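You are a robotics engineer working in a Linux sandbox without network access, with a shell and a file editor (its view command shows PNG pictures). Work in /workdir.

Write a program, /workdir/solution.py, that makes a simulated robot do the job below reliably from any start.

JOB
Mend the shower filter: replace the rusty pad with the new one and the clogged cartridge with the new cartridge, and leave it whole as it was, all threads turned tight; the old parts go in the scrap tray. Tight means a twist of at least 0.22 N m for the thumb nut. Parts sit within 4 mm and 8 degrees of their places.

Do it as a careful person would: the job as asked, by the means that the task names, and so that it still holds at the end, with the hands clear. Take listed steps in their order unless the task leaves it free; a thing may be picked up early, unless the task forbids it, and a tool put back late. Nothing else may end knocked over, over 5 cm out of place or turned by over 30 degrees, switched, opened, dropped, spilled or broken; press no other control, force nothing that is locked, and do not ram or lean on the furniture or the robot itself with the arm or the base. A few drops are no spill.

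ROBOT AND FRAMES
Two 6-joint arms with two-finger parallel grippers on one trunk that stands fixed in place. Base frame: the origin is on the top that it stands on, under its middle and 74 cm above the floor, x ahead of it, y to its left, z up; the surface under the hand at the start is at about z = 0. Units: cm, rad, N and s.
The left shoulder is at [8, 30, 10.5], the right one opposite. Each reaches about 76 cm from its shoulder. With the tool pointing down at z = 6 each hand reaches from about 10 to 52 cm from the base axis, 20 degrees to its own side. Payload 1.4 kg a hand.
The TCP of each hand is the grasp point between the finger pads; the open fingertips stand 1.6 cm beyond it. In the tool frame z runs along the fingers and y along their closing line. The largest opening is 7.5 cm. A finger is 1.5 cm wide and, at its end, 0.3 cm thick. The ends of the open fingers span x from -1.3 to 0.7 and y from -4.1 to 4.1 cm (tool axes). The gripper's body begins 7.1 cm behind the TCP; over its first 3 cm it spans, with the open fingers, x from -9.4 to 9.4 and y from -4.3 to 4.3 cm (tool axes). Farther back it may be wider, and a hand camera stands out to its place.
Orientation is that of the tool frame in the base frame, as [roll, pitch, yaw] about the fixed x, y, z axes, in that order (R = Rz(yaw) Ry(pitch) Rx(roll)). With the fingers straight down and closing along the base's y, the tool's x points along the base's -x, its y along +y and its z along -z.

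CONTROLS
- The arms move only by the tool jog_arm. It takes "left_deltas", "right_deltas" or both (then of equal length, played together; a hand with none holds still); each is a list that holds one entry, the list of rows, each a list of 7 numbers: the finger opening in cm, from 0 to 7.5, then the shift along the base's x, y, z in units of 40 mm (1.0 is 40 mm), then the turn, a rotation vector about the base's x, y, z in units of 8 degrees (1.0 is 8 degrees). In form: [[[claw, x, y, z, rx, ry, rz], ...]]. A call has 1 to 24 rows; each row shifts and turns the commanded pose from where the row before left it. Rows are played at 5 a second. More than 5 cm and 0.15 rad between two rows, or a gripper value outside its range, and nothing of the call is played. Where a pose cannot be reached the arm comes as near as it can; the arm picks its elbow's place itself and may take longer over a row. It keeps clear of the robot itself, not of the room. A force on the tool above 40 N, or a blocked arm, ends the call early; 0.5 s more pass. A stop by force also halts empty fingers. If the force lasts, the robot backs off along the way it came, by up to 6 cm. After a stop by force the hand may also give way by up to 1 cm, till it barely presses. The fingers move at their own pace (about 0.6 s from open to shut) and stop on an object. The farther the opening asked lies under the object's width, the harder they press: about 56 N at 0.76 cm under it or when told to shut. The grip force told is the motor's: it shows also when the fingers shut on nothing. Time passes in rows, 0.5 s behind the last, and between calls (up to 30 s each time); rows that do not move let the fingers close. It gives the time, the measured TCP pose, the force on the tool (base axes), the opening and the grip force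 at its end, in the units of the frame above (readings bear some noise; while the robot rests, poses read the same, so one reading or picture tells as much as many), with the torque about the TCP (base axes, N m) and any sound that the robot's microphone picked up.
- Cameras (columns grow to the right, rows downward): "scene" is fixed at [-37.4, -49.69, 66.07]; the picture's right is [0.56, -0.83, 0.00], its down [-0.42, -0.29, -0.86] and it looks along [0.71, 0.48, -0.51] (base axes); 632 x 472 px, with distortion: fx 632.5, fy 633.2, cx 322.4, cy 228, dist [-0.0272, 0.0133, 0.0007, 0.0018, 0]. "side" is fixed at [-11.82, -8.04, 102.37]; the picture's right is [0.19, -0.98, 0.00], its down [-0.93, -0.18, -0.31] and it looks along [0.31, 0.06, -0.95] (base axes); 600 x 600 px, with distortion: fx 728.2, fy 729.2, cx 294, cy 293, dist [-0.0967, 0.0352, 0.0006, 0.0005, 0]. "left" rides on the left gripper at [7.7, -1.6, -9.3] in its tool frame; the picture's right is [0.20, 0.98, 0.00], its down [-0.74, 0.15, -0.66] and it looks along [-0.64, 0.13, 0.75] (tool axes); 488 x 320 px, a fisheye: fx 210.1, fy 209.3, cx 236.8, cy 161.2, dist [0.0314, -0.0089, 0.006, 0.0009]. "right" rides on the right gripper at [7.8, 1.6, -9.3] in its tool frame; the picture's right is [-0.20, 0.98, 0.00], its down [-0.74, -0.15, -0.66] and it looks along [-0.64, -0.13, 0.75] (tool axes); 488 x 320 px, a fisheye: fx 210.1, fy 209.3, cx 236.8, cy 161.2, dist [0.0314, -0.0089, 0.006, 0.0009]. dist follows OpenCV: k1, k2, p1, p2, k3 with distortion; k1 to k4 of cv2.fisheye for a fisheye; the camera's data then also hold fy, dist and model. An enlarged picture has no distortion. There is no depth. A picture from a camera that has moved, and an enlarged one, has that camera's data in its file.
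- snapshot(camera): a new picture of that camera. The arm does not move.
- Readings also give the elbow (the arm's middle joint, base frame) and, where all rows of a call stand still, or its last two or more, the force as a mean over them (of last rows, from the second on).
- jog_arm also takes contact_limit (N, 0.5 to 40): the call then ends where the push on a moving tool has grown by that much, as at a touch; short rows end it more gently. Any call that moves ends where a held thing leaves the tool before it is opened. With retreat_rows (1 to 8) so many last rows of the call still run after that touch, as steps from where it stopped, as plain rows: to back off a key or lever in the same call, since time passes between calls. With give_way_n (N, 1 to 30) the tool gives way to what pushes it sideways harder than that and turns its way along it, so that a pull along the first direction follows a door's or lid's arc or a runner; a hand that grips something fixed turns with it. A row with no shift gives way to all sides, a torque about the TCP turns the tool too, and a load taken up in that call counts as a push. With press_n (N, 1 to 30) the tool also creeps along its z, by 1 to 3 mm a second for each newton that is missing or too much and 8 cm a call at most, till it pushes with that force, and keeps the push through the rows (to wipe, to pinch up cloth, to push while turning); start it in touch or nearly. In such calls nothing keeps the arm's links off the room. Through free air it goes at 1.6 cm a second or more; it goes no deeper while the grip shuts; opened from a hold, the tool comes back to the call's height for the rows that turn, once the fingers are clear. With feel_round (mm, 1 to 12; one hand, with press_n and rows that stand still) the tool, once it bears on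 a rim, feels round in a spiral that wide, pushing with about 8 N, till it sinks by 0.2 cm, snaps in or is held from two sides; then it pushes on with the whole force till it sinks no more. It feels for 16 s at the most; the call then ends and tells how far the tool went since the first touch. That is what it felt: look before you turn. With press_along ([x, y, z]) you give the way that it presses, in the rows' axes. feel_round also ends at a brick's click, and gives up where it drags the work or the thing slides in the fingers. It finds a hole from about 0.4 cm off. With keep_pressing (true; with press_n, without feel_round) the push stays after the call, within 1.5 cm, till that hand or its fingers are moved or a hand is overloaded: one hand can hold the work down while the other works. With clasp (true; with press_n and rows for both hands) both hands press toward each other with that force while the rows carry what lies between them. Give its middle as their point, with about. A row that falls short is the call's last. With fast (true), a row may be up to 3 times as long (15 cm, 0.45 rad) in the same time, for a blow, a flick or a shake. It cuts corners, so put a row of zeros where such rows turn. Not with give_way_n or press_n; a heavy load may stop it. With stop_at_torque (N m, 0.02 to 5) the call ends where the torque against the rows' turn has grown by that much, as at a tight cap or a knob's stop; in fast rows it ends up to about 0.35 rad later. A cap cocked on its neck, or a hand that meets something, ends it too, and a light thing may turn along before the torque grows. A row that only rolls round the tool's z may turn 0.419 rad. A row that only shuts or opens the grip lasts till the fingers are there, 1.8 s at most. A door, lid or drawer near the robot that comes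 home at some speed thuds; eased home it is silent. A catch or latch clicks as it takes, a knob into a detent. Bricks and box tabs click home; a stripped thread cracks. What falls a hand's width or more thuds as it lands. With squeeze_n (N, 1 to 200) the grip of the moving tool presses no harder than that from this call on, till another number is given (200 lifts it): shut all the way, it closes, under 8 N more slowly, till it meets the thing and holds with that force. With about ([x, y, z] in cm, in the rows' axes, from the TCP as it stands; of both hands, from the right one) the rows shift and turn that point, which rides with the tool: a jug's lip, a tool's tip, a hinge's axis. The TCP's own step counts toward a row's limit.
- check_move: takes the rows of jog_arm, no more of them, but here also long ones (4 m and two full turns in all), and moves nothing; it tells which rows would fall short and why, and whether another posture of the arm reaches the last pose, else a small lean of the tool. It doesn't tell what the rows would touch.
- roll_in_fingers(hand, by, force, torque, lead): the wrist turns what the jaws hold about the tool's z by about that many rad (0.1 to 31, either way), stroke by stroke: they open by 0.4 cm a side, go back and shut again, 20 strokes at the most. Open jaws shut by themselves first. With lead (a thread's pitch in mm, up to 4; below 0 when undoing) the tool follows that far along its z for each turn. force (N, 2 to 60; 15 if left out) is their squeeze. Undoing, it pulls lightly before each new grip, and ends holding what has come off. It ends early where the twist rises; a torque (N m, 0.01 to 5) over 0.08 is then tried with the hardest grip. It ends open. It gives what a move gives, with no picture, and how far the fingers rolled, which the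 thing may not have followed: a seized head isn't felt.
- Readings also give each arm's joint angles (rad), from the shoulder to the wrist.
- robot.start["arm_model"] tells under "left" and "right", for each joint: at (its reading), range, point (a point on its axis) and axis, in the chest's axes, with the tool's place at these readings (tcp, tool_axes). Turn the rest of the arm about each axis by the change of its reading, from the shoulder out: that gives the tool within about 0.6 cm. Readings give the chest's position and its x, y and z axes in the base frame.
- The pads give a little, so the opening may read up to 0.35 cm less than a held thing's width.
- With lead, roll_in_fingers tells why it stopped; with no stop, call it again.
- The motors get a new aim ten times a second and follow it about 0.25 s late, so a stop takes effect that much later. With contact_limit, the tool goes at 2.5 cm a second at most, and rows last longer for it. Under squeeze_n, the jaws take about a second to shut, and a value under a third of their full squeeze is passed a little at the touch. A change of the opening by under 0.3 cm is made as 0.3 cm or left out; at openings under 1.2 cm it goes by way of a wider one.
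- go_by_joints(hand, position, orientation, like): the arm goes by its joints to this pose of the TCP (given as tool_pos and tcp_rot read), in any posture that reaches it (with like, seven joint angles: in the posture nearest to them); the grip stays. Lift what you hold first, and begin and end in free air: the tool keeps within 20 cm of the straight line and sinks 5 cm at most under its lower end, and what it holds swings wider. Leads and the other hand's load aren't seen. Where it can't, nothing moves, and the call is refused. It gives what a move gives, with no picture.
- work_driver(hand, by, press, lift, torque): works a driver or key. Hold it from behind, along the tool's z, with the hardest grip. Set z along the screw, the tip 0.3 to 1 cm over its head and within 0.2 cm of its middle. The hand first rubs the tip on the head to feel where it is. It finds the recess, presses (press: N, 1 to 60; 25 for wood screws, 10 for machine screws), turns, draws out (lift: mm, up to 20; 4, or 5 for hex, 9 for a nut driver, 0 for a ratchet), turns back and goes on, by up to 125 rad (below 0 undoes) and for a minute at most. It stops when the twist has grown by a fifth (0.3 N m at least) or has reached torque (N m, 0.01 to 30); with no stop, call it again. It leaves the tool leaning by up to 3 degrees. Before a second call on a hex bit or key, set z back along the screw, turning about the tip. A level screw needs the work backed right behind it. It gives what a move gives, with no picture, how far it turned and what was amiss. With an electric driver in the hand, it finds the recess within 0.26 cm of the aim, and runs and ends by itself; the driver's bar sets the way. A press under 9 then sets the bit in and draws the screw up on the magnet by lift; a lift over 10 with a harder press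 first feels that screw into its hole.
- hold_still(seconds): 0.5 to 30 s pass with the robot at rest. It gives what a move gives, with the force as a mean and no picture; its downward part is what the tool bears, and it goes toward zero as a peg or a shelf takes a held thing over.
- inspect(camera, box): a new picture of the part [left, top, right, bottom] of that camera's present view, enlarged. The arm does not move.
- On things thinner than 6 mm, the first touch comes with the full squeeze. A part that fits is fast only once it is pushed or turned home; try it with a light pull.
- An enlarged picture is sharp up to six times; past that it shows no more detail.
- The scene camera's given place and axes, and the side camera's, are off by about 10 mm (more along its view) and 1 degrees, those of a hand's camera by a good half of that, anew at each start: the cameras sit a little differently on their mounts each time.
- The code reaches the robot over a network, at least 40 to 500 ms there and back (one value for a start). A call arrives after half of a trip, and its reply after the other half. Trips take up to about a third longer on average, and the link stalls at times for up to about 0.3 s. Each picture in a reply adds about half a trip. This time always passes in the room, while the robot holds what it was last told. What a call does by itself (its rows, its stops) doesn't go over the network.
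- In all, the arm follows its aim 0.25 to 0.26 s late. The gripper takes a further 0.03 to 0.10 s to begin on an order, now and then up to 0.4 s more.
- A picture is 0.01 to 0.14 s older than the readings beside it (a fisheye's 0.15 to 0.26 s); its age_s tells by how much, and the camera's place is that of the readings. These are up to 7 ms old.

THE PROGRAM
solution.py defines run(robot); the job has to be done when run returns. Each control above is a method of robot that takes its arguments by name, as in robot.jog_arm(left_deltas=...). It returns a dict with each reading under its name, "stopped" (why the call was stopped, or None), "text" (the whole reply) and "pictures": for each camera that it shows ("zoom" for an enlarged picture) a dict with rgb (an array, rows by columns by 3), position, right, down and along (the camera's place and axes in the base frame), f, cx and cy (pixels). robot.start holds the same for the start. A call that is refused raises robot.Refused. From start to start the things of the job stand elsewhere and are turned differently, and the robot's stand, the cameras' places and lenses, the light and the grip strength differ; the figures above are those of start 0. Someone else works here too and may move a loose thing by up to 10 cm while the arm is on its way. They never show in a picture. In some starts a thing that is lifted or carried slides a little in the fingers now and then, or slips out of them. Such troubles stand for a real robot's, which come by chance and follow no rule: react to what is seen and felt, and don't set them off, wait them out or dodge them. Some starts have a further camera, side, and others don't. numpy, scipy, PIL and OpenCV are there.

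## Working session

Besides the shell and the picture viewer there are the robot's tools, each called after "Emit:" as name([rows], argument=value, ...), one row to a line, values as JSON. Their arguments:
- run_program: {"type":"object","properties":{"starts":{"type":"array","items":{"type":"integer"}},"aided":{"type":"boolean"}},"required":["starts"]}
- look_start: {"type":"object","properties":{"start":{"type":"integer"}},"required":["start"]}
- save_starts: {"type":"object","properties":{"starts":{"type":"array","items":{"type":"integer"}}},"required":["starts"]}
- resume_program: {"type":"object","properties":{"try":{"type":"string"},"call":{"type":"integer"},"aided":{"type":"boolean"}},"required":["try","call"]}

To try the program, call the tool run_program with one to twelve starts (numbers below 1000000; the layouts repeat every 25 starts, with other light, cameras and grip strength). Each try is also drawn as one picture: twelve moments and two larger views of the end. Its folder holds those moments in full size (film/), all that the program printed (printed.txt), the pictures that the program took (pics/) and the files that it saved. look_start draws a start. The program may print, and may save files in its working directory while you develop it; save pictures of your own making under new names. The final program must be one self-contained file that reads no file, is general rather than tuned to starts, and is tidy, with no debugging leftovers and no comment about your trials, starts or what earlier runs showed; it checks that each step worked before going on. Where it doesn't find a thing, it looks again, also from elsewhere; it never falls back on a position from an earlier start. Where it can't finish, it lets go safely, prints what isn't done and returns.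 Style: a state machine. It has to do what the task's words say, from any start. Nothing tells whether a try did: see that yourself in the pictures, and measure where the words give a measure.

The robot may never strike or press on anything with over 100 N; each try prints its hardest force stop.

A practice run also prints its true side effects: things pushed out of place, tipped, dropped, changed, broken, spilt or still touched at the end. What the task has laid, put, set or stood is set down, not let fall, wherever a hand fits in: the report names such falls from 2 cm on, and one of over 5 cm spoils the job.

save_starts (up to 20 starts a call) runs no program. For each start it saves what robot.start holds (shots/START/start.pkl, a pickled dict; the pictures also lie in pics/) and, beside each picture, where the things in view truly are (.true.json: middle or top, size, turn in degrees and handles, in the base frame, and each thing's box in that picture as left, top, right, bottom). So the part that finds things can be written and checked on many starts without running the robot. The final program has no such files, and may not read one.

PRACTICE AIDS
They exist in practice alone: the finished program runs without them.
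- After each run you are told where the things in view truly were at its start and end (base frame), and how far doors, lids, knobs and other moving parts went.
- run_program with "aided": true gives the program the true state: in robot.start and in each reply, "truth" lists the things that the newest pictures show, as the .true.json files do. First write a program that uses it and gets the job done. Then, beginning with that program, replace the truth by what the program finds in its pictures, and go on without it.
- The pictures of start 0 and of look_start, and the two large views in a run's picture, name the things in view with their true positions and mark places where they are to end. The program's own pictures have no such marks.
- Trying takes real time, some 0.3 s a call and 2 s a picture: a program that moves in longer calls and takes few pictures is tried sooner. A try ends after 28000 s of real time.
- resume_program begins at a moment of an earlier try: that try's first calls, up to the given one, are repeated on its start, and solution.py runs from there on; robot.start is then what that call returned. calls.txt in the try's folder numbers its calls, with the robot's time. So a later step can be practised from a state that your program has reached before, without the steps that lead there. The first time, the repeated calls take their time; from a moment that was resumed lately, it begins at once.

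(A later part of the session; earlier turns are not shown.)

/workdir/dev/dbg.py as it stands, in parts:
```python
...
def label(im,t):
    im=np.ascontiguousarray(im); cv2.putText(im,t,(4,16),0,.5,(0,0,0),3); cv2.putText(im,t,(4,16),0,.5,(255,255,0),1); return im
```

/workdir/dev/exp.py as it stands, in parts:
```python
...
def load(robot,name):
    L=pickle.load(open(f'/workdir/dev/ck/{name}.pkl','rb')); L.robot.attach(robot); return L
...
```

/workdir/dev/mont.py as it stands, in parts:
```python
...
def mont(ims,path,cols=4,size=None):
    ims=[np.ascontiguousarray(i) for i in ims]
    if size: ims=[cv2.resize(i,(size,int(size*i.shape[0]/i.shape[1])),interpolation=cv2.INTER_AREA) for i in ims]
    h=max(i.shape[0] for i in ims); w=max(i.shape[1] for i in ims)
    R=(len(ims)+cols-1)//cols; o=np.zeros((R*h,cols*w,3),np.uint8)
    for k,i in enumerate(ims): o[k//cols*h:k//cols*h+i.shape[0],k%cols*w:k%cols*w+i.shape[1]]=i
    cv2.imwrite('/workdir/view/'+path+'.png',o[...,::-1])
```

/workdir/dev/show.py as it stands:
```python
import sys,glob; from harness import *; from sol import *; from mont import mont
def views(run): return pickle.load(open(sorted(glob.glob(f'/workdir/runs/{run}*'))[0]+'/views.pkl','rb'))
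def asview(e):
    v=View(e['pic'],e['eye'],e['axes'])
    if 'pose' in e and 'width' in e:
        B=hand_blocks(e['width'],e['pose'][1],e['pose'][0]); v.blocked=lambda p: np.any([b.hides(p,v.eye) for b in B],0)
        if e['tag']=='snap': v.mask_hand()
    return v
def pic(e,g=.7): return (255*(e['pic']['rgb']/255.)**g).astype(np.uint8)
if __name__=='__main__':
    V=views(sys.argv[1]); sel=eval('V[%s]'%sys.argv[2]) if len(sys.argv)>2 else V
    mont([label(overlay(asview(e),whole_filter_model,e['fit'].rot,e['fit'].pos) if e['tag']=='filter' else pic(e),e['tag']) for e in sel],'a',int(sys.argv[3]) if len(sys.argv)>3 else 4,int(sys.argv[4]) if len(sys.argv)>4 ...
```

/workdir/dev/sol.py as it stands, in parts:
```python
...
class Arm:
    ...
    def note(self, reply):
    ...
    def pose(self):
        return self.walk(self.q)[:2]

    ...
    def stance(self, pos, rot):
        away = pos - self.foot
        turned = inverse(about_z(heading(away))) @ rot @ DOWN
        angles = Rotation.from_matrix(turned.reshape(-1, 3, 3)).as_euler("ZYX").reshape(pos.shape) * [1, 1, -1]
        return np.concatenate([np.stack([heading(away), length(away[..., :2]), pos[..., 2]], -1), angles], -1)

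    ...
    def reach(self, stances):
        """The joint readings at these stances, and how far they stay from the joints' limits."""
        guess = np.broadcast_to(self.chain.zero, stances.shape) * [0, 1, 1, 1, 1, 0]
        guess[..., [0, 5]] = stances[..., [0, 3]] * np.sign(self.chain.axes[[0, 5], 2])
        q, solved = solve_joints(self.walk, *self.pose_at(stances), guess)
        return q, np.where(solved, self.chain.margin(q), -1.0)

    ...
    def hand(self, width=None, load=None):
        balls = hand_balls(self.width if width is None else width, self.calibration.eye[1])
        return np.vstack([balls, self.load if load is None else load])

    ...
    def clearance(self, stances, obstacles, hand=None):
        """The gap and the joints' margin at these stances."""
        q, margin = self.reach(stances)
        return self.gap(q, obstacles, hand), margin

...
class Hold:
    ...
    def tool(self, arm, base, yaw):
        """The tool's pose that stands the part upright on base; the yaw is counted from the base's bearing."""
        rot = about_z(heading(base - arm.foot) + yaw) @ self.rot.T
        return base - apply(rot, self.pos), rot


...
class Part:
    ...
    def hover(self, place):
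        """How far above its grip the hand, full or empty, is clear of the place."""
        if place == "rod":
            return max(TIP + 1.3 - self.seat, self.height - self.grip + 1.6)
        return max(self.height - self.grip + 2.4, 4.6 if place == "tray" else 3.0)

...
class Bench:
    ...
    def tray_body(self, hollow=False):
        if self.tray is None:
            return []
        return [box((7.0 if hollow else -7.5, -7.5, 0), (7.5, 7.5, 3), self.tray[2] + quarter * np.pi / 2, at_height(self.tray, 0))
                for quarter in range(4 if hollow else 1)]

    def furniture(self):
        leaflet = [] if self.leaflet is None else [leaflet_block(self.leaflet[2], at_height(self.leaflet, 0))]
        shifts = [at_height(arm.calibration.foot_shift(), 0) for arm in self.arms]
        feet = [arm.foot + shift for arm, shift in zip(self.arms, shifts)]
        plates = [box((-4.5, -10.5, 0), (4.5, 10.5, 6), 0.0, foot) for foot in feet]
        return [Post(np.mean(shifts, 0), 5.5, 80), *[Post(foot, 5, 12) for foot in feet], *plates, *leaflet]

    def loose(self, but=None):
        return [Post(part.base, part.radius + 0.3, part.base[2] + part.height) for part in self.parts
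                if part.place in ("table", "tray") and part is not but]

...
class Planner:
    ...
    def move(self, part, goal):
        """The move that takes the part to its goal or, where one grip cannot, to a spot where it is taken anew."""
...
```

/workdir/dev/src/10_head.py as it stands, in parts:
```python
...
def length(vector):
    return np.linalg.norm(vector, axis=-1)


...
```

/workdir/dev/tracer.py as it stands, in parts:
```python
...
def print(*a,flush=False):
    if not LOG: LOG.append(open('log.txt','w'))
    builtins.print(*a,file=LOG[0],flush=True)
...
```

Emit:
run_program(starts=[0,1,2,3,5,10], aided=true)

```text
start 0: the program ran to its end; ended at 1275 s after 737 calls; force stops 0; side effects: none; picture: runs/029_start0/film.png
truly, at the start (base frame, cm): new pad middle [16.3, -15.0, 1.0], turned -114.0 degrees; new cartridge middle [31.5, -27.7, 3.0], turned -142.0 degrees; spreader disc middle [23.5, -5.0, 12.6], turned -90.0 degrees; filter bell middle [23.5, -5.0, 9.1], turned -90.0 degrees; sealing ring middle [23.5, -5.0, 14.6], turned -90.0 degrees; thumb nut middle [23.5, -5.0, 16.0], turned -90.0 degrees; rusty pad middle [23.5, -5.0, 5.0], turned -90.0 degrees; clogged cartridge middle [23.5, -5.0, 9.0], turned -90.0 degrees; scrap tray top [26.6, 14.3, 0.4], turned -93.0 degrees; scrap tray middle [26.6, 14.3, 1.5], turned -93.0 degrees; leaflet middle [49.4, 1.1, 13.3], turned -93.0 degrees
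truly, at the end (base frame, cm): new pad middle [23.5, -5.0, 5.0], turned -162.0 degrees; new cartridge middle [23.4, -5.1, 9.0], turned -31.0 degrees; spreader disc middle [23.5, -5.1, 12.6], turned -91.0 degrees; filter bell middle [23.5, -5.1, 9.1], turned -89.0 degrees; sealing ring middle [23.4, -5.0, 14.7], turned -89.0 degrees; thumb nut middle [23.5, -5.0, 16.0], turned -112.0 degrees; rusty pad middle [23.9, 15.2, 1.4], turned -100.0 degrees; clogged cartridge middle [30.5, 14.9, 3.4], turned -30.0 degrees; scrap tray top [27.0, 14.9, 0.4], turned -94.0 degrees; scrap tray middle [27.0, 14.9, 1.5], turned -94.0 degrees
!! 737 The filter is mended.
end: calls 737 t 1274.5 real 1657 cpu 20 setbacks 0

start 1: the program ran to its end; ended at 74 s after 51 calls; force stops 0; side effects: none; picture: runs/029_start1/film.png
truly, at the start (base frame, cm): new pad middle [38.8, -12.2, 1.0], turned -55.0 degrees; new cartridge middle [35.5, -29.9, 3.0], turned 179.0 degrees; spreader disc middle [28.5, -15.0, 12.6], turned -90.0 degrees; filter bell middle [28.5, -15.0, 9.1], turned -90.0 degrees; sealing ring middle [28.5, -15.0, 14.6], turned -90.0 degrees; thumb nut middle [28.5, -15.0, 16.0], turned -90.0 degrees; rusty pad middle [28.5, -15.0, 5.0], turned -90.0 degrees; clogged cartridge middle [28.5, -15.0, 9.0], turned -90.0 degrees; scrap tray top [27.9, 14.4, 0.4], turned -75.0 degrees; scrap tray middle [27.9, 14.4, 1.5], turned -75.0 degrees; leaflet middle [58.5, -5.7, 13.3], turned -78.0 degrees
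truly, at the end (base frame, cm): new pad middle [38.8, -12.2, 1.0], turned -55.0 degrees; new cartridge middle [35.5, -29.9, 3.0], turned 179.0 degrees; spreader disc middle [28.5, -15.0, 12.6], turned -90.0 degrees; filter bell middle [28.5, -15.0, 9.1], turned -90.0 degrees; sealing ring middle [28.5, -15.0, 14.6], turned -90.0 degrees; thumb nut middle [28.5, -15.0, 16.0], turned -90.0 degrees; rusty pad middle [28.5, -15.0, 5.0], turned -90.0 degrees; clogged cartridge middle [28.5, -15.0, 9.0], turned -90.0 degrees; scrap tray top [27.9, 14.4, 0.4], turned -75.0 degrees; scrap tray middle [27.9, 14.4, 1.5], turned -75.0 degrees; leaflet middle [58.5, -5.7, 13.3], turned -78.0 degrees
Traceback (most recent call last):
  File "/workdir/dev/tracer.py", line 111, in drive
    state=JOB.step(state)
  File "/workdir/dev/sol.py", line 1480, in step
    return state()
  File "/workdir/dev/sol.py", line 1516, in refine
    for stance in self.planner.working_stances(arm):
                  ~~~~~~~~~~~~~~~~~~~~~~~~~~~~^^^^^
  File "/workdir/dev/sol.py", line 1445, in working_stances
    gap, margin = arm.clearance(stances, self.bench.obstacles(arm))
                  ~~~~~~~~~~~~~^^^^^^^^^^^^^^^^^^^^^^^^^^^^^^^^^^^^
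  File "/workdir/dev/sol.py", line 836, in clearance
    q, margin = self.reach(stances)
                ~~~~~~~~~~^^^^^^^^^
  File "/workdir/dev/sol.py", line 802, in reach
    q, solved = solve_joints(self.walk, *self.pose_at(stances), guess)
                ~~~~~~~~~~~~^^^^^^^^^^^^^^^^^^^^^^^^^^^^^^^^^^^^^^^^^^
  File "/workdir/dev/sol.py", line 112, in solve_joints
    if np.abs(miss).max() < 2e-3:
       ~~~~~~~~~~~~~~~~^^
ValueError: zero-size array to reduction operation maximum which has no identity

start 2: the program ran to its end; ended at 647 s after 312 calls; force stops 0; side effects: none; picture: runs/029_start2/film.png
truly, at the start (base frame, cm): new pad middle [36.0, -1.6, 1.0], turned -17.0 degrees; new cartridge middle [23.3, -2.0, 3.0], turned 151.0 degrees; spreader disc middle [28.5, 10.0, 12.6], turned -90.0 degrees; filter bell middle [28.5, 10.0, 9.1], turned -90.0 degrees; sealing ring middle [28.5, 10.0, 14.6], turned -90.0 degrees; thumb nut middle [28.5, 10.0, 16.0], turned -90.0 degrees; rusty pad middle [28.5, 10.0, 5.0], turned -90.0 degrees; clogged cartridge middle [28.5, 10.0, 9.0], turned -90.0 degrees; scrap tray top [24.5, 36.6, 0.4], turned -63.0 degrees; scrap tray middle [24.5, 36.6, 1.5], turned -63.0 degrees; leaflet middle [60.2, 12.4, 13.3], turned -97.0 degrees
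truly, at the end (base frame, cm): new pad middle [36.0, -1.6, 1.0], turned -17.0 degrees; new cartridge middle [23.3, -2.0, 3.0], turned 151.0 degrees; spreader disc middle [42.3, 24.2, 0.6], turned -132.0 degrees; filter bell middle [27.5, -17.9, 5.1], turned -115.0 degrees; sealing ring middle [13.8, 6.7, 0.5], turned -162.0 degrees; thumb nut middle [42.3, 13.5, 0.9], turned -69.0 degrees; rusty pad middle [28.5, 10.0, 5.0], turned -90.0 degrees; clogged cartridge middle [27.2, 37.9, 3.4], turned -29.0 degrees; scrap tray top [24.5, 36.6, 0.4], turned -63.0 degrees; scrap tray middle [24.5, 36.6, 1.5], turned -63.0 degrees; leaflet middle [60.2, 12.4, 13.3], turned -97.0 degrees
!! 312 choose: neither hand gets the rusty pad to the tray
!! 312 choose: neither hand gets the rusty pad to the tray
!! 312 choose: neither hand gets the rusty pad to the tray
!! 312 choose: neither hand gets the rusty pad to the tray
!! 312 choose: neither hand gets the rusty pad to the tray
end: calls 312 t 646.0 real 771 cpu 14 setbacks 5

start 3: the program ran to its end; ended at 1303 s after 701 calls; force stops 0; side effects: none; picture: runs/029_start3/film.png
truly, at the start (base frame, cm): new pad middle [12.2, -20.1, 1.0], turned -126.0 degrees; new cartridge middle [24.6, -20.0, 3.0], turned 17.0 degrees; spreader disc middle [23.5, -5.0, 12.6], turned -90.0 degrees; filter bell middle [23.5, -5.0, 9.1], turned -90.0 degrees; sealing ring middle [23.5, -5.0, 14.6], turned -90.0 degrees; thumb nut middle [23.5, -5.0, 16.0], turned -90.0 degrees; rusty pad middle [23.5, -5.0, 5.0], turned -90.0 degrees; clogged cartridge middle [23.5, -5.0, 9.0], turned -90.0 degrees; scrap tray top [23.4, 31.0, 0.4], turned -106.0 degrees; scrap tray middle [23.4, 31.0, 1.5], turned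 -106.0 degrees; leaflet middle [53.9, -15.6, 13.3], turned -71.0 degrees
truly, at the end (base frame, cm): new pad middle [23.6, -5.0, 5.0], turned 18.0 degrees; new cartridge middle [23.6, -5.0, 9.0], turned 8.0 degrees; spreader disc middle [23.6, -4.9, 12.6], turned -80.0 degrees; filter bell middle [23.5, -5.0, 9.1], turned -90.0 degrees; sealing ring middle [23.5, -5.1, 14.7], turned -88.0 degrees; thumb nut middle [23.5, -5.0, 16.0], turned -142.0 degrees; rusty pad middle [23.1, 27.4, 1.4], turned -62.0 degrees; clogged cartridge middle [24.7, 33.7, 3.4], turned 49.0 degrees; scrap tray top [23.4, 31.0, 0.4], turned -106.0 degrees; scrap tray middle [23.4, 31.0, 1.5], turned -106.0 degrees; leaflet middle [53.9, -15.6, 13.3], turned -71.0 degrees
!! 701 The filter is mended.
end: calls 701 t 1303.2 real 1610 cpu 21 setbacks 0

start 5: the program ran to its end; ended at 58 s after 39 calls; force stops 0; side effects: none; picture: runs/029_start5/film.png
truly, at the start (base frame, cm): new pad middle [26.6, -38.6, 1.0], turned 78.0 degrees; new cartridge middle [40.0, -14.6, 3.0], turned 151.0 degrees; spreader disc middle [28.5, -15.0, 12.6], turned -90.0 degrees; filter bell middle [28.5, -15.0, 9.1], turned -90.0 degrees; sealing ring middle [28.5, -15.0, 14.6], turned -90.0 degrees; thumb nut middle [28.5, -15.0, 16.0], turned -90.0 degrees; rusty pad middle [28.5, -15.0, 5.0], turned -90.0 degrees; clogged cartridge middle [28.5, -15.0, 9.0], turned -90.0 degrees; scrap tray top [20.7, 12.9, 0.4], turned -123.0 degrees; leaflet middle [57.2, -14.8, 13.3], turned -94.0 degrees; scrap tray middle [20.7, 12.9, 1.5], turned -123.0 degrees
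truly, at the end (base frame, cm): new pad middle [26.6, -38.6, 1.0], turned 78.0 degrees; new cartridge middle [40.0, -14.6, 3.0], turned 151.0 degrees; spreader disc middle [28.5, -15.0, 12.6], turned -90.0 degrees; filter bell middle [28.5, -15.0, 9.1], turned -90.0 degrees; sealing ring middle [28.5, -15.0, 14.6], turned -90.0 degrees; thumb nut middle [28.5, -15.0, 16.0], turned -90.0 degrees; rusty pad middle [28.5, -15.0, 5.0], turned -90.0 degrees; clogged cartridge middle [28.5, -15.0, 9.0], turned -90.0 degrees; scrap tray top [20.7, 12.9, 0.4], turned -123.0 degrees; scrap tray middle [20.7, 12.9, 1.5], turned -123.0 degrees; leaflet middle [57.2, -14.8, 13.3], turned -94.0 degrees
Traceback (most recent call last):
  File "/workdir/dev/tracer.py", line 111, in drive
    state=JOB.step(state)
  File "/workdir/dev/sol.py", line 1480, in step
    return state()
  File "/workdir/dev/sol.py", line 1516, in refine
    for stance in self.planner.working_stances(arm):
                  ~~~~~~~~~~~~~~~~~~~~~~~~~~~~^^^^^
  File "/workdir/dev/sol.py", line 1445, in working_stances
    gap, margin = arm.clearance(stances, self.bench.obstacles(arm))
                  ~~~~~~~~~~~~~^^^^^^^^^^^^^^^^^^^^^^^^^^^^^^^^^^^^
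  File "/workdir/dev/sol.py", line 836, in clearance
    q, margin = self.reach(stances)
                ~~~~~~~~~~^^^^^^^^^
  File "/workdir/dev/sol.py", line 802, in reach
    q, solved = solve_joints(self.walk, *self.pose_at(stances), guess)
                ~~~~~~~~~~~~^^^^^^^^^^^^^^^^^^^^^^^^^^^^^^^^^^^^^^^^^^
  File "/workdir/dev/sol.py", line 112, in solve_joints
    if np.abs(miss).max() < 2e-3:
       ~~~~~~~~~~~~~~~~^^
ValueError: zero-size array to reduction operation maximum which has no identity

start 10: the program ran to its end; ended at 1552 s after 820 calls; force stops 0; side effects: none; picture: runs/029_start10/film.png
truly, at the start (base frame, cm): new pad middle [27.4, -35.9, 1.0], turned 90.0 degrees; new cartridge middle [21.4, -18.3, 3.0], turned 70.0 degrees; spreader disc middle [18.5, 0.0, 12.6], turned -90.0 degrees; filter bell middle [18.5, 0.0, 9.1], turned -90.0 degrees; sealing ring middle [18.5, 0.0, 14.6], turned -90.0 degrees; thumb nut middle [18.5, 0.0, 16.0], turned -90.0 degrees; rusty pad middle [18.5, 0.0, 5.0], turned -90.0 degrees; clogged cartridge middle [18.5, 0.0, 9.0], turned -90.0 degrees; scrap tray top [22.9, 34.9, 0.4], turned -95.0 degrees; scrap tray middle [22.9, 34.9, 1.5], turned -95.0 degrees; leaflet middle [43.6, -11.5, 13.3], turned -89.0 degrees
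truly, at the end (base frame, cm): new pad middle [18.5, -0.1, 5.0], turned 128.0 degrees; new cartridge middle [18.5, -0.1, 9.0], turned 74.0 degrees; spreader disc middle [18.6, -0.1, 12.6], turned -92.0 degrees; filter bell middle [18.6, 0.0, 9.1], turned -89.0 degrees; sealing ring middle [18.5, -0.1, 14.7], turned -89.0 degrees; thumb nut middle [18.5, 0.0, 16.0], turned -84.0 degrees; rusty pad middle [22.6, 31.8, 1.4], turned 93.0 degrees; clogged cartridge middle [23.1, 38.3, 3.4], turned 62.0 degrees; scrap tray top [22.9, 34.9, 0.4], turned -95.0 degrees; scrap tray middle [22.9, 34.9, 1.5], turned -95.0 degrees; leaflet middle [43.6, -11.5, 13.3], turned -89.0 degrees
!! 47 survey: not to be seen: scrap tray
!! 820 The filter is mended.
end: calls 820 t 1551.8 real 1925 cpu 26 setbacks 1
```

```bash
cd /workdir/runs; for d in 029*; do echo $d $(head -1 $d/log.txt); done; cat 029_start0/log.txt | cut -c1-260 | grep -v '^   sight\|^   square\|^   snap\|^   fingers' | sed -n '30,200p'
```

```text
029_start0 clock 02:15:51
029_start1 clock 02:16:08
029_start10 clock 02:15:49
029_start2 clock 02:16:05
029_start3 clock 02:15:52
029_start5 clock 02:15:52
[269 t513 real631 cpu13] set_down
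   hand l spreader disc v57 0.87/63 shift [ 0.09 -0.04  0.2 ] turn [0.04 0.66] w 4.39  | true [23.  31.   3.7] tilt 2 err [-1.09  0.35  0.23]
   touch True base [22.05 31.61  0.11] F [-0.7  0.   6.5]
   look l spreader disc v58 0.76/71 at [22.08 31.61  0.18] moved [0.03 0.01 0.06]  | true [23.3 31.2  0.6] tilt 0 err [-1.22  0.41  0.18]
[282 t527 real648 cpu14] take clogged cartridge left rod>tray [28.78 14.67  0.4 ] tilt 25
[292 t543 real660 cpu14] lift
[295 t549 real666 cpu14] set_down
   hand l clogged cartridge v60 0.85/87 shift [ 0.22 -0.06  0.12] turn [-0.13 -0.32] w 4.34  | true [30.  14.2  8. ] tilt 1 err [-1.13  0.23  0.1 ]
   touch True base [28.93 14.7   0.36] F [-0.2 -0.4  4.7]
   look l clogged cartridge v61 0.88/95 at [28.91 14.8   0.47] moved [-0.02  0.1   0.11]  | true [30.1 14.5  3.4] tilt 0 err [-1.19  0.3   0.07]
[309 t564 real685 cpu15] take rusty pad left rod>table [29. 42.  0.] tilt -20
[319 t580 real697 cpu15] lift
[323 t586 real706 cpu15] set_down
   hand l rusty pad v63 0.98/61 shift [-0.41 -0.02 -0.09] turn [1.1  0.08] w 3.43  | true [30.2 40.9  4.9] tilt 1 err [-1.31  0.37 -0.07]
   touch True base [29.09 42.1  -0.08] F [0.3 0.2 3.1]
   look l rusty pad v64 1.00/68 at [29.06 42.09 -0.05] moved [-0.03 -0.01  0.02]  | true [30.5 41.7  1. ] tilt 0 err [-1.44  0.39 -0.05]
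[337 t603 real727 cpu16] take rusty pad left table>tray [22.39 15.05  0.4 ] tilt 25
   look l rusty pad v65 0.99/72 at [29.02 42.06 -0.04] moved [-0.04 -0.03  0.01]  | true [30.5 41.7  1. ] tilt 0 err [-1.48  0.36 -0.04]
   look l rusty pad v66 0.97/72 at [29.1  42.08 -0.15] moved [ 0.08  0.02 -0.11]  | true [30.5 41.7  1. ] tilt 0 err [-1.4   0.38 -0.15]
[348 t617 real739 cpu16] lift
[349 t619 real741 cpu16] set_down
   hand l rusty pad v68 0.89/61 shift [ 0.08 -0.01 -0.03] turn [1.28 1.23] w 3.38  | true [23.6 15.2  6.2] tilt 1 err [-1.05  0.06  0.16]
   touch True base [22.39 15.    0.48] F [-0.7  0.6  4.3]
   look l rusty pad v69 0.85/72 at [22.77 15.24  0.6 ] moved [0.38 0.24 0.11]  | true [23.9 15.2  1.4] tilt 0 err [-1.13  0.04  0.2 ]
[362 t633 real764 cpu16] take new pad right table>rod [22.35 -4.61  4.  ] tilt -20
   look r new pad v70 1.00/64 at [ 15.3  -14.23   0.29] moved [0.53 0.69 0.15]  | true [ 16.3 -15.    1. ] tilt 0 err [-1.    0.77  0.29]
   look r new pad v71 1.00/64 at [ 15.4  -14.13   0.2 ] moved [ 0.1   0.11 -0.09]  | true [ 16.3 -15.    1. ] tilt 0 err [-0.9   0.87  0.2 ]
[373 t649 real776 cpu16] lift
[374 t651 real778 cpu16] thread
   hand r new pad v72 0.98/60 shift [ 0.12  0.07 -0.23] turn [ 0.84 -1.26] w 3.15  | true [28.2 -2.8 18.5] tilt 1 err [-1.14  0.3  -0.21]
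   sink -1.26 did [-0.12  0.01 -0.57] base-rod [-0.11  0.1  16.14] F [ 0.22 -0.07  2.29]
   hand r new pad v73 1.00/60 shift [-0.01  0.03  0.02] turn [0.9  0.22] w 3.15  | true [23.3 -5.  17.3] tilt 2 err [-1.06  0.48 -0.14]
   hand r new pad v74 0.98/60 shift [0.   0.01 0.  ] turn [ 0.42 -0.12] w 3.15  | true [23.2 -5.  17.9] tilt 2 err [-1.08  0.36 -0.15]
   sink -1.37 did [ 0.04  0.12 -0.86] base-rod [ 0.06  0.16 15.96] F [ 1.15 -0.43  3.15]
   hand r new pad v75 0.98/60 shift [-0.    0.01  0.01] turn [0.38 0.07] w 3.15  | true [23.5 -5.  17.1] tilt 2 err [-1.09  0.55 -0.13]
[389 t669 real799 cpu17] seat
   sink -2.50 did [-0.19  0.17 -1.46] base-rod [-0.11  0.45 14.51] F [ 1.2 -3.   9. ]
   sink -2.50 did [-0.04  0.03 -0.35] base-rod [-0.14  0.6  14.18] F [ 1.6 -8.4 18.4]
   sink -2.50 did [-0.01  0.39 -4.22] base-rod [-0.19  0.93  9.96] F [-1.2  0.   3.8]
   sink -2.50 did [ 0.06  0.1  -2.84] base-rod [-0.15  1.01  7.11] F [-0.3  0.5  5. ]
   sink -1.81 did [ 0.02  0.05 -1.79] base-rod [-0.14  1.05  5.32] F [-1.   0.5  4.6]
   touch True base [22.12 -3.41  3.4 ] F [-2.  -3.6 11. ]
   look r new pad v76 0.69/64 at [22.25 -4.55  4.11] moved [-0.1   0.06  0.11]  | true [23.5 -5.   5. ] tilt 0 err [-1.25  0.45  0.11]
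[404 t688 real830 cpu17] take new cartridge right table>rod [22.35 -4.61  6.  ] tilt 25
   look r new cartridge v77 0.04/93 NONE  | true [ 24.5 -28.4   3. ] tilt 0
[409 t695 real837 cpu17] find
   look r new cartridge v79 0.95/81 at [ 22.88 -28.14  -0.13] moved [-0.03  0.21 -0.13]  | true [ 24.5 -28.4   3. ] tilt 0 err [-1.62  0.26 -0.13]
[412 t697 real840 cpu17] take new cartridge right table>rod [22.35 -4.61  6.  ] tilt 25
   look r new cartridge v80 0.86/95 at [ 23.2  -27.93   0.21] moved [0.32 0.22 0.33]  | true [ 24.5 -28.4   3. ] tilt 0 err [-1.3   0.47  0.21]
   look r new cartridge v81 0.84/94 at [ 23.37 -27.91   0.23] moved [0.17 0.01 0.02]  | true [ 24.5 -28.4   3. ] tilt 0 err [-1.13  0.49  0.23]
[423 t709 real851 cpu17] lift
[424 t711 real854 cpu17] thread
   hand r new cartridge v82 0.84/88 shift [-0.    0.05  0.05] turn [-0.15 -1.04] w 4.34  | true [19.5 -2.5 20.4] tilt 1 err [-1.08  0.39  0.04]
   shift [0.   0.08 0.  ] did [ 0.01  0.04 -0.  ] F [ 0.06  0.36 -0.53]
   sink -1.24 did [ 0.01  0.03 -1.34] base-rod [ 0.02  0.01 15.35] F [1.13 1.03 0.35]
   hand r new cartridge v83 0.83/88 shift [ 0.01  0.   -0.01] turn [0.04 0.01] w 4.34  | true [23.5 -5.1 18.3] tilt 1 err [-1.12  0.53  0.04]
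[433 t724 real874 cpu17] seat
   sink -2.50 did [ 0.06  0.06 -2.5 ] base-rod [ 0.09  0.08 12.84] F [ 1.4  0.8 -0.1]
   sink -2.50 did [ 0.03  0.04 -2.41] base-rod [ 0.12  0.14 10.43] F [1.7 0.5 0. ]
   sink -2.50 did [-0.01  0.02 -2.36] base-rod [0.14 0.2  8.08] F [ 1.5  1.6 -0.1]
   sink -0.78 did [ 0.01  0.   -0.73] base-rod [0.15 0.2  7.35] F [-0.1  1.8  0.6]
   touch True base [22.6  -4.2   6.15] F [ 0.5 -0.4  6.7]
   look r new cartridge v84 0.79/91 at [22.28 -4.55  5.96] moved [-0.07  0.06 -0.04]  | true [23.6 -4.9  9. ] tilt 0 err [-1.32  0.35 -0.04]
[445 t739 real893 cpu18] take spreader disc left table>rod [22.35 -4.61 12.  ] tilt 25
   look l spreader disc v85 0.82/71 at [22.02 31.58  0.14] moved [-0.06 -0.03 -0.03]  | true [23.3 31.2  0.6] tilt 0 err [-1.28  0.38  0.14]
   look l spreader disc v86 0.86/71 at [22.05 31.55  0.08] moved [ 0.03 -0.04 -0.06]  | true [23.3 31.2  0.6] tilt 0 err [-1.25  0.35  0.08]
[457 t757 real905 cpu18] lift
[458 t759 real907 cpu18] thread
   hand l spreader disc v87 0.83/64 shift [-0.07 -0.06  0.1 ] turn [-1.13  0.2 ] w 4.42  | true [28.1 -2.7 18.3] tilt 1 err [-1.15  0.35 -0.1 ]
   sink -1.33 did [ 0.03  0.02 -1.42] base-rod [ 0.02  0.07 15.35] F [ 0.56 -1.58  0.92]
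   hand l spreader disc v88 0.81/64 shift [-0.02 -0.    0.01] turn [0.03 0.13] w 4.42  | true [23.5 -4.9 15.8] tilt 0 err [-1.15  0.38  0.16]
[466 t772 real921 cpu18] seat
   sink -2.06 did [-0.03 -0.04 -2.06] base-rod [-0.02  0.04 13.31] F [ 0.5 -1.3  0.8]
   touch True base [22.35 -4.63 12.19] F [ 1.  -1.6  1.3]
   look l spreader disc v89 0.82/72 at [22.4  -4.57 11.99] moved [ 0.05  0.04 -0.01]  | true [23.5 -4.9 12.6] tilt 0 err [-1.1   0.33 -0.01]
[474 t779 real931 cpu18] take filter bell right table>rod [22.35 -4.61  4.  ] tilt 30
   look r filter bell v90 0.67/69 at [ 43.07 -38.75  -0.04] moved [ 0.17 -0.02  0.12]  | true [ 44.4 -38.7   5.1] tilt 0 err [-1.33 -0.05 -0.04]
   look r filter bell v91 0.80/69 at [ 43.2  -38.81   0.02] moved [ 0.13 -0.06  0.06]  | true [ 44.4 -38.7   5.1] tilt 0 err [-1.2  -0.11  0.02]
[487 t798 real948 cpu18] lift
[489 t801 real953 cpu18] thread
   hand r filter bell v92 0.81/69 shift [ 0.05 -0.   -0.  ] turn [-0.63 -1.12] w 5.67  | true [19.  -2.2 23.3] tilt 1 err [-1.02  0.44  0.04]
   sink -1.25 did [ 0.    0.01 -1.33] base-rod [-0.05  0.02 12.27] F [0.9  1.05 0.06]
   sink -1.38 did [ 0.03  0.06 -1.34] base-rod [0.03 0.15 5.69] F [ 0.12  0.76 -0.25]
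[501 t824 real1009 cpu18] seat
   touch True base [22.5  -4.16  4.25] F [-0.2  0.2  0.9]
   look r filter bell v93 0.44/52 NONE  | true [23.5 -5.1  9.1] tilt 0
[509 t832 real1022 cpu19] take sealing ring left table>rod [22.35 -4.61 14.2 ] tilt 25
   look l sealing ring v94 0.87/71 at [32.79 31.61 -0.14] moved [-0.04 -0.   -0.01]  | true [34.  31.2  0.5] tilt 0 err [-1.21  0.41 -0.19]
   look l sealing ring v95 0.87/71 at [32.84 31.55 -0.25] moved [ 0.05 -0.05 -0.12]  | true [34.  31.2  0.5] tilt 0 err [-1.16  0.35 -0.3 ]
[520 t847 real1036 cpu19] lift
[521 t849 real1038 cpu19] thread
   hand l sealing ring v96 0.85/60 shift [-0.02 -0.03  0.05] turn [0.92 1.74] w 2.52  | true [27.3 -3.2 18.2] tilt 2 err [-1.11  0.29 -0.16]
   sink -1.20 did [-0.03  0.02 -1.08] base-rod [-0.05 -0.01 15.57] F [ 0.95 -1.33  0.74]
   hand l sealing ring v97 0.87/62 shift [ 0.03  0.   -0.02] turn [ 0.14 -0.04] w 2.52  | true [23.4 -5.  15.9] tilt 1 err [-1.09  0.35  0.1 ]
[529 t861 real1054 cpu19] seat
   touch True base [22.36 -4.71 14.34] F [ 0.6 -1.1  2.7]
   look l sealing ring v98 0.87/71 at [22.34 -4.66 14.12] moved [-0.01 -0.05 -0.08]  | true [23.4 -5.  14.7] tilt 0 err [-1.06  0.34 -0.13]
[536 t867 real1064 cpu19] take thumb nut right table>rod [22.35 -4.61 15.1 ] tilt 25
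   look r thumb nut v99 0.82/71 at [ 21.82 -38.54   0.43] moved [ 0.07 -0.02  0.08]  | true [ 23.1 -38.9   0.9] tilt 0 err [-1.28  0.36  0.43]
   look r thumb nut v100 0.88/72 at [ 21.95 -38.58   0.45] moved [ 0.13 -0.04  0.02]  | true [ 23.1 -38.9   0.9] tilt 0 err [-1.15  0.32  0.45]
[547 t883 real1078 cpu19] lift
[548 t885 real1081 cpu19] thread
   hand r thumb nut v101 0.90/61 shift [-0.01  0.07  0.01] turn [-0.09 -1.37] w 3.38  | true [19.8 -2.5 18.1] tilt 0 err [-1.19  0.35  0.17]
   shift [0.01 0.08 0.  ] did [ 0.01  0.03 -0.01] F [-0.42 -0.54 -0.33]
   sink -1.19 did [ 0.02  0.09 -0.64] base-rod [ 0.03  0.06 16.  ] F [ 0.6  -0.09  3.76]
   hand r thumb nut v102 0.84/61 shift [0.01 0.01 0.01] turn [ 0.2  -0.66] w 3.38  | true [23.5 -5.  16.7] tilt 0 err [-1.13  0.45  0.21]
   hand r thumb nut v103 0.86/63 shift [ 0.06  0.   -0.01] turn [-0.03 -1.83] w 3.38  | true [23.6 -4.9 17.2] tilt 0 err [-1.23  0.36  0.06]
   shift [0.02 0.08 0.  ] did [ 0.01  0.04 -0.  ] F [ 0.25 -0.15 -0.23]
   sink -1.10 did [-0.01  0.07 -0.56] base-rod [ 0.    0.07 16.  ] F [1.24 1.08 3.42]
   hand r thumb nut v104 0.84/63 shift [0.01 0.   0.  ] turn [ 0.09 -0.58] w 3.38  | true [23.5 -5.  16.7] tilt 0 err [-1.15  0.46  0.2 ]
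   shift [-0.42  0.27  0.  ] did [-0.03  0.05 -0.  ] F [ 2.5  -1.73  2.42]
   shift [ 0.84 -0.54 -0.  ] did [ 0.05 -0.11 -0.  ] F [-1.56  1.14  3.08]
   shift [-0.42  0.27  0.  ] did [-0.02  0.03 -0.01] F [-0.02  0.04  2.65]
   held_by_rod True base [ 0.02  0.07 15.98]
[569 t912 real1123 cpu19] screw
   STOP r 622 stopped in row 17 (right hand): the torque grew by the amount asked; the commanded pose is now the measured one (58,30,18,-43,-26)
   TEXT 622 stopped in row 17 (right hand): the torque grew by the amount asked; the commanded pose is now the measured one
   STOP r 719 stopped in row 8 (right hand): the torque grew by the amount asked; the commanded pose is now the measured one (57,30,18,7,-26)
   TEXT 719 stopped in row 8 (right hand): the torque grew by the amount asked; the commanded pose is now the measured one
   look r thumb nut v105 0.87/71 at [22.36 -4.63 15.17] moved [ 0.01 -0.02  0.07]  | true [23.5 -5.  16. ] tilt 0 err [-1.14  0.37  0.07]
   swings -45/-0.08/0.06 -90/-0.02/0.04 -89/0.07/0.05 -89/0.07/0.05 -89/0.04/0.01 -88/0.05/0.05 -89/0.07/0.08 -89/0.05/0.07 -88/0.06/0.04 -90/0.00/0.06 -88/-0.00/0.02! -2/0.08/0.06 -3/0.02/0.05 -3/0.03/0.03 -3/0.00/0.06 -3/-0.02/0.07 -3/0.00/0.05 -3/0.01/0.06 
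[736 t1270 real1653 cpu20] check
!! 737 The filter is mended.
end: calls 737 t 1274.5 real 1657 cpu 20 setbacks 0
```

```bash
cd /workdir/runs; for s in 0 3 10; do echo == $s; grep '^   swings' 029_start$s/log.txt | tail -1 | cut -c1-1500; grep -A12 'in new pad\|hand . new pad' 029_start$s/log.txt | grep -v '^--' | cut -c1-170 | awk '/take new cart/{exit}1' | tail -n +1 | head -$([ $s = 0 ] && echo 0 || echo 22); done; grep 'square tray\|snap' 029_start10/log.txt | head -40 | cut -c1-150 | sed 's/np.float64//g'
```

```text
== 0
   swings -45/-0.08/0.06 -90/-0.02/0.04 -89/0.07/0.05 -89/0.07/0.05 -89/0.04/0.01 -88/0.05/0.05 -89/0.07/0.08 -89/0.05/0.07 -88/0.06/0.04 -90/0.00/0.06 -88/-0.00/0.02! -2/0.08/0.06 -3/0.02/0.05 -3/0.03/0.03 -3/0.00/0.06 -3/-0.02/0.07 -3/0.00/0.05 -3/0.01/0.06 -3/-0.00/0.09 -3/0.02/0.04 -3/0.01/0.05 -3/-0.02/0.08 -3/0.01/0.04 -3/0.01/0.04 -3/-0.00/0.07 -3/-0.02/0.07 -3/-0.02/0.03 -3/0.01/0.07 -3/-0.04/0.04 -3/-0.01/0.04 -3/-0.03/0.03 -3/-0.00/0.07 -3/0.01/0.08 -3/-0.00/0.04 -3/0.01/0.06 -2/-0.01/0.07 -3/-0.00/0.06 -3/0.01/0.06 -4/-0.00/0.02 -2/-0.00/0.08 -3/-0.00/0.08 -3/-0.00/0.07 -89/0.01/0.04 -89/0.11/0.02 -89/0.06/0.06 -89/-0.03/0.06 -88/-0.06/0.09 -89/0.09/0.06 -89/0.05/0.05 -89/0.03/0.05 -89/-0.01/0.07 -90/0.02/0.11 -89/0.04/0.06 -88/0.05/0.01 -38/0.06/0.02! -2/0.09/0.26 -3/-0.00/0.28 -2/-0.00/0.24 -2/0.00/0.32 -3/0.00/0.38 -2/0.00/0.44 -3/0.01/0.53 -3/-0.00/0.64 0/-0.02/0.13  | true [23.5 -5.  16. ] tilt 0
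== 3
   swings -61/-0.08/0.04 -120/-0.07/0.07 -119/-0.16/0.03 -120/-0.21/0.01 -120/-0.18/0.01 -120/-0.04/0.04 -120/-0.10/0.02 -120/-0.06/-0.03 -120/-0.14/0.00 -119/-0.12/0.05 -120/-0.13/0.04 -120/-0.19/0.06 -119/-0.14/0.05 -120/-0.10/0.03 -120/-0.06/-0.01 -119/-0.04/-0.04 -120/-0.12/0.05 -120/-0.07/0.02 -48/0.02/-0.09! -2/-0.04/0.22 -2/0.02/0.24 -3/0.00/0.43 -2/-0.00/0.42 -3/0.01/0.50 -3/0.01/0.32 -4/-0.01/0.26 -4/0.01/0.13 -3/-0.01/0.21 -2/0.01/0.36 -2/0.01/0.51 -2/-0.00/0.53 0/-0.02/0.09  | true [23.5 -5.  16. ] tilt 0
   hand r new pad v64 0.73/55 shift [-0.12  0.09  0.06] turn [0.17 0.74] w 3.27  | true [ 21.6 -34.9   4.9] tilt 1 err [0.22 0.2  0.02]
   touch True base [ 22.11 -34.99   0.  ] F [-0.8  0.6  7.5]
   look r new pad v65 1.00/64 at [ 21.95 -35.04   0.13] moved [-0.16 -0.05  0.13]  | true [ 21.8 -35.1   1. ] tilt 0 err [0.15 0.06 0.13]
[370 t687 real798 cpu17] take new pad right table>rod [22.7  -4.88  4.  ] tilt -20
   look r new pad v66 1.00/64 at [ 21.92 -35.02   0.04] moved [-0.03  0.02 -0.09]  | true [ 21.8 -35.1   1. ] tilt 0 err [0.12 0.08 0.04]
   look r new pad v67 1.00/64 at [ 21.97 -34.94  -0.01] moved [ 0.05  0.08 -0.05]  | true [ 21.8 -35.1   1. ] tilt 0 err [ 0.17  0.16 -0.01]
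[381 t701 real808 cpu17] lift
[382 t703 real811 cpu17] thread
   hand r new pad v68 0.78/55 shift [-0.03  0.03 -0.1 ] turn [-1.85  1.46] w 3.12  | true [ 23.  -10.   18.4] tilt 1 err [-0.5   0.24  0.06]
   sink -1.33 did [ 0.07  0.03 -0.65] base-rod [ 0.11  0.08 16.13] F [-0.29  0.71  3.86]
   hand r new pad v69 0.78/55 shift [ 0.01 -0.03 -0.02] turn [-0.57 -0.04] w 3.12  | true [23.4 -5.  17.1] tilt 1 err [-0.62  0.21  0.02]
   hand r new pad v70 0.84/55 shift [-0.01 -0.01 -0.  ] turn [-0.48  0.29] w 3.12  | true [23.4 -5.1 17.9] tilt 2 err [-0.66  0.28 -0.01]
   shift [0.03 0.11 0.  ] did [ 0.01  0.01 -0.01] F [ 0.21 -0.59 -0.65]
   shift [0.02 0.1  0.  ] did [0.03 0.1  0.04] F [-0.16 -0.96 -0.22]
   sink -1.25 did [ 0.04  0.16 -0.96] base-rod [ 0.05  0.18 15.74] F [0.08 0.77 1.01]
   hand r new pad v71 0.77/56 shift [-0.06  0.    0.09] turn [-0.36  0.95] w 3.17  | true [23.5 -5.  16.7] tilt 2 err [-0.71  0.28  0.13]
[400 t731 real863 cpu17] seat
   sink -2.50 did [ 0.11 -0.11 -0.85] base-rod [ 0.29  0.12 14.98] F [-3.1  1.   8.5]
   sink -2.50 did [ 0.23 -0.04 -0.8 ] base-rod [ 0.62  0.11 14.19] F [-7.4 -1.9 17. ]
   sink -2.50 did [ 0.19  0.14 -5.09] base-rod [0.74 0.18 9.09] F [0.4 0.3 2.4]
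   sink -2.50 did [ 0.06  0.03 -2.24] base-rod [0.81 0.2  6.84] F [ 1.4 -0.5  3.7]
   sink -1.54 did [ 0.01 -0.   -1.69] base-rod [0.81 0.2  5.16] F [ 1.1 -0.4  1.3]
== 10
   swings -16/-0.11/0.01 -59/0.06/0.04 -58/0.12/0.05 -59/0.11/0.05 -59/0.17/0.03 -59/0.15/-0.02 -60/0.00/0.05 -59/0.16/0.08 -60/0.15/0.05 -58/0.15/0.04 -59/0.11/0.05 -59/0.15/0.02 -59/0.13/0.06 -59/0.16/0.06 -58/0.16/0.04 -59/0.11/0.09 -59/0.15/0.04 -59/0.16/0.06 -59/0.16/0.02 -60/0.15/0.03 -59/0.15/0.03 -59/0.14/0.07 -58/0.14/0.04 -59/0.16/0.04 -58/0.14/0.03 -59/0.12/-0.01 -59/0.16/0.02 -59/0.13/-0.01 -59/0.14/0.00 -59/0.13/0.01 -59/0.17/0.02 -58/0.13/0.10 -59/0.12/0.02 -59/0.16/0.08 -59/0.16/0.01 -58/0.14/0.05 -59/0.10/0.08 -25/0.13/-0.12! -1/0.18/0.26 -3/-0.00/0.40 -3/-0.02/0.48 -3/0.00/0.58 -3/0.00/0.51 -0/-0.03/0.02  | true [18.5  0.  16. ] tilt 0
   hand r new pad v88 0.95/58 shift [ 0.01  0.   -0.32] turn [-0.74 -2.73] w 3.39  | true [14.8 -3.1 18.3] tilt 2 err [-0.15 -0.11 -0.12]
   sink -1.35 did [ 0.07  0.04 -1.21] base-rod [ 0.05  0.04 15.6 ] F [1.12 0.69 0.58]
   hand r new pad v89 0.96/57 shift [-0.01 -0.01  0.01] turn [-0.37  0.21] w 3.39  | true [18.5  0.  16.7] tilt 3 err [-0.26 -0.05 -0.09]
[461 t876 real1038 cpu22] seat
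   sink -2.50 did [ 0.05  0.07 -2.  ] base-rod [ 0.11  0.16 13.62] F [0.3 1.9 0.8]
   sink -2.50 did [-0.04  0.15 -2.24] base-rod [ 0.07  0.34 11.38] F [-0.9 -1.1  1.3]
   sink -2.50 did [ 0.06  0.11 -2.78] base-rod [0.11 0.46 8.6 ] F [-0.8  0.6  0.6]
   sink -2.50 did [ 0.01  0.09 -2.04] base-rod [0.12 0.57 6.56] F [ 1.2 -0.5  3.2]
   sink -1.26 did [-0.03  0.09 -1.06] base-rod [0.08 0.67 5.5 ] F [ 0.4 -0.6  3.9]
   touch True base [18.29  0.75  3.28] F [ 1.  -2.3  7.5]
   look r new pad v90 0.70/64 at [18.21  0.04  4.21] moved [0.01 0.13 0.21]  | true [18.5  0.   5. ] tilt 0 err [-0.29  0.04  0.21]
   snap l (-36,17,22,2,-19) v2
   snap r (35,17,22,-1,-17) v10
   square tray_model v12 0.75/32 None [((0.75), 32), ((0.25), 32), ((0.59), 32), ((0.38), 32)]  | true [22.9 3
   snap r (71,17,22,0,-19) v15
   square tray_model v17 1.00/21 None [((0.95), 21), ((1.0), 21), ((0.26), 27), ((0.24), 29)]  | true [22.9 34
   snap r (-6,17,22,1,-17) v18
   snap l (-34,17,22,0,-19) v20
   square tray_model v22 1.00/18 None [((0.69), 16), ((1.0), 18)]  | true [22.9 34.9  1.5] tilt 0
   snap l (-72,17,22,0,-17) v23
   snap l (6,17,22,-1,-18) v25
   square tray_model v27 0.78/18 None [((0.55), 20), ((0.25), 20), ((0.19), 27), ((0.78), 18)]  | true [22.9 3
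   snap r (-40,20,24,-1,-23) v28
   snap r (11,21,21,1,-11) v30
   snap r (51,21,21,-0,-10) v32
   square tray_model v34 1.00/17 None [((1.0), 17), ((0.65), 17), ((0.2), 30), ((1.0), 17)]  | true [22.9 34.9
   snap l (40,20,24,0,-22) v35
   snap l (-12,21,21,-0,-11) v36
   square tray_model v38 0.56/18 None [((0.56), 18)]  | true [22.9 34.9  1.5] tilt 0
   snap l (-51,21,21,-0,-10) v39
   snap r (34,17,22,-1,-18) v41
   square tray_model v43 0.88/32 [21.86 34.6  -0.05] [((0.88), 32), ((0.31), 32), ((0.59), 32), ((0.34), 32)] 
   snap r (72,50,6,-45,-24) v63
   snap l (-35,27,5,16,-25) v66
   snap l (-9,37,14,0,-29) v69
   snap l (19,35,5,46,-25) v72
   snap l (24,17,10,62,-26) v75
   snap l (-57,23,6,120,20) v78
   snap l (3,16,7,77,-26) v83
```

```bash
cd /workdir/dev; cat > r4.py <<'E'
from show import *
# forces over a run: calls where the end force is large, and tray positions
for d in sys.argv[1:]:
    L=pickle.load(open(glob.glob('/workdir/runs/'+d)[0]+'/calls.pkl','rb')); states={int(f.split('ck_')[1][:4]):f.split('_')[-1][:-4] for f in sorted(glob.glob('/workdir/runs/'+d+'/ck_*'))}
    out=[]; last={}; F=[]
    for n,name,k,r in L:
        stt=states[max(s for s in states if s<n)]
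        for side in ('left','right'):
            if side+'_deltas' in k:
                f=np.array(r[side+'_force']); F.append(length(f))
                if length(f)>9: out.append('%d %s %s %s'%(n,stt,side[0],f))
        for x in r.get('truth') or []:
            if 'centre' in x and x['name'] in('scrap tray','leaflet','new pad','new cartridge'):
                c=np.array(x['centre']); nm=x['name']
                if nm in last and length(c-last[nm][1])>.15 and (nm in('scrap tray','leaflet') or (c[2]<3.1 and last[nm][1][2]<3.1)): out.append('MOVED %s %d..%d %s'%(nm,last[nm][0],n,c-last[nm][1]))
                last[nm]=n,c
    print(d,'median F %.1f'%np.median(F),' | '.join(out))
E
python3 r4.py 029_start0 029_start3 029_start10 029_start2
```

```text
029_start0 median F 1.3 MOVED scrap tray 359..360 [0.5 0.6 0. ] | MOVED new pad 372..373 [0.2 0.1 0. ] | 390 seat r [ 1.2 -3.   9. ] | 391 seat r [ 1.6 -8.4 18.4] | 400 seat r [-1.2 -1.8 10.2] | 401 seat r [-2.  -3.6 11. ] | 402 seat r [-1.3 -4.8 11.8] | MOVED new cartridge 405..406 [-7.  -0.7  0. ]
029_start3 median F 1.4 MOVED new pad 361..362 [ 0.   0.  -0.6] | MOVED new pad 362..363 [ 0.1  0.  -0.2] | MOVED new pad 363..364 [-0.1  0.  -0.4] | MOVED new pad 364..365 [ 0.   0.  -0.3] | 401 seat r [-3.1  1.   8.5] | 402 seat r [-7.4 -1.9 17. ] | 411 seat r [-2.2 -2.8  8.4]
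029_start10 median F 1.3 MOVED new pad 451..452 [0.4 0.  0. ]
029_start2 median F 1.3 
```

```bash
cd /workdir/dev; cat > r5.py <<'E'
from show import *
J,name=pickle.load(open(glob.glob('/workdir/runs/029_start2/ck_0312_choose.pkl')[0],'rb'))
b=J.bench; pad=b.parts[5]; P=J.planner; print(b.site,b.leaflet,b.tray,[(p.name,p.base) for p in b.parts if p.place in('table','tray')])
for arm in b.arms:
    hold=pad.hold(20); things=[*b.furniture(),*b.loose(pad),*b.tray_body()]
    for y in YAWS:
        st=arm.stance(*hold.tool(arm,pad.base+np.outer([0,pad.hover('rod')],UP),y))
        g=[arm.clearance(st,[o],arm.hand(pad.opening,NO_LOAD))[0].min() for o in things]
        m=arm.reach(st)[1]
        if m.min()>-.05: print(arm.side,round(np.degrees(y)),m,np.argmin(g),type(things[np.argmin(g)]).__name__,'%.1f'%min(g))
J,name=pickle.load(open(glob.glob('/workdir/runs/029_start0/ck_0349_set_down.pkl')[0],'rb'))
b=J.bench; arm=J.move.arm; print(b.tray,J.move.target)
for n,name,k,r in pickle.load(open('/workdir/runs/029_start0/calls.pkl','rb')):
    if 357<=n<=361 and 'left_tool_pos' in r:
        arm.note(r); print(n,arm.pose()[0],np.degrees(arm.stance(*arm.pose())[3:]),arm.width,arm.force,[round(float(arm.gap(arm.q,[o],arm.hand(None,NO_LOAD))),1) for o in b.tray_body(True)+b.loose()])
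ims=[]
for s in (0,3,10,2):
    V=pickle.load(open(f'/workdir/runs/029_start{s}/views.pkl','rb'))
    for e,f in zip(V,V[1:]):
        if e['tag']=='snap' and f['tag'] in('in clogged cartridge','in rusty pad'):
            c=np.array(e['truth']['scrap tray']['centre'])
            if length((e['pose'][0]-c)[:2])<8: ims.append(label(pic(e),str(s)))
mont(ims,'a',3,420)
E
python3 r5.py
```

```text
[29.73 10.23  0.01] [61.89 13.01 -0.12] [25.05 36.46  0.48] [('thumb nut', array([43.36, 13.73,  0.03])), ('sealing ring', array([14.98,  6.77,  0.19])), ('filter bell', array([ 29.08, -17.92,   0.03])), ('spreader disc', array([43.08, 24.5 , -0.09])), ('clogged cartridge', array([28.27, 38.18,  0.55])), ('new pad', array([36.88, -1.5 ,  0.07])), ('new cartridge', array([24.27, -1.97,  0.1 ]))]
left -120 [0.25 0.02] 12 Post 2.2
left 120 [0.21 0.  ] 13 Block 6.5
[25.59 14.86 -0.06] [22.39 15.05  0.4 ]
357 [21.75 14.96  2.32] [ 47.13 -26.45   1.42] 3.38 [-0.4  0.1  0.7] [6.0, 3.3, 1.7, 2.9, 9.4, 9.4, 9.4, 9.4, 1.4, 9.4, 9.4]
358 [21.75 14.96  2.31] [ 47.07 -26.44   1.4 ] 3.38 [-0.3 -0.2  2.8] [5.9, 3.3, 1.7, 3.0, 9.4, 9.4, 9.4, 9.4, 1.4, 9.4, 9.4]
359 [21.75 14.97  2.28] [ 47.08 -26.41   1.37] 3.38 [-0.7  0.6  4.3] [5.9, 3.3, 1.6, 3.0, 9.4, 9.4, 9.4, 9.4, 1.4, 9.4, 9.4]
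360 [22.2  14.4   2.36] [ 47.59 -27.38   2.91] 5.95 [-0.74 -0.53  4.77] [5.9, 2.5, 1.6, 1.9, 9.8, 9.8, 9.8, 9.8, 2.2, 9.8, 9.8]
361 [21.76 14.92  5.95] [ 46.52 -26.49   1.57] 5.98 [ 0.  -0.2 -0.6] [7.3, 3.2, 2.3, 3.0, 9.2, 9.2, 9.2, 9.2, 3.4, 9.2, 9.2]
```

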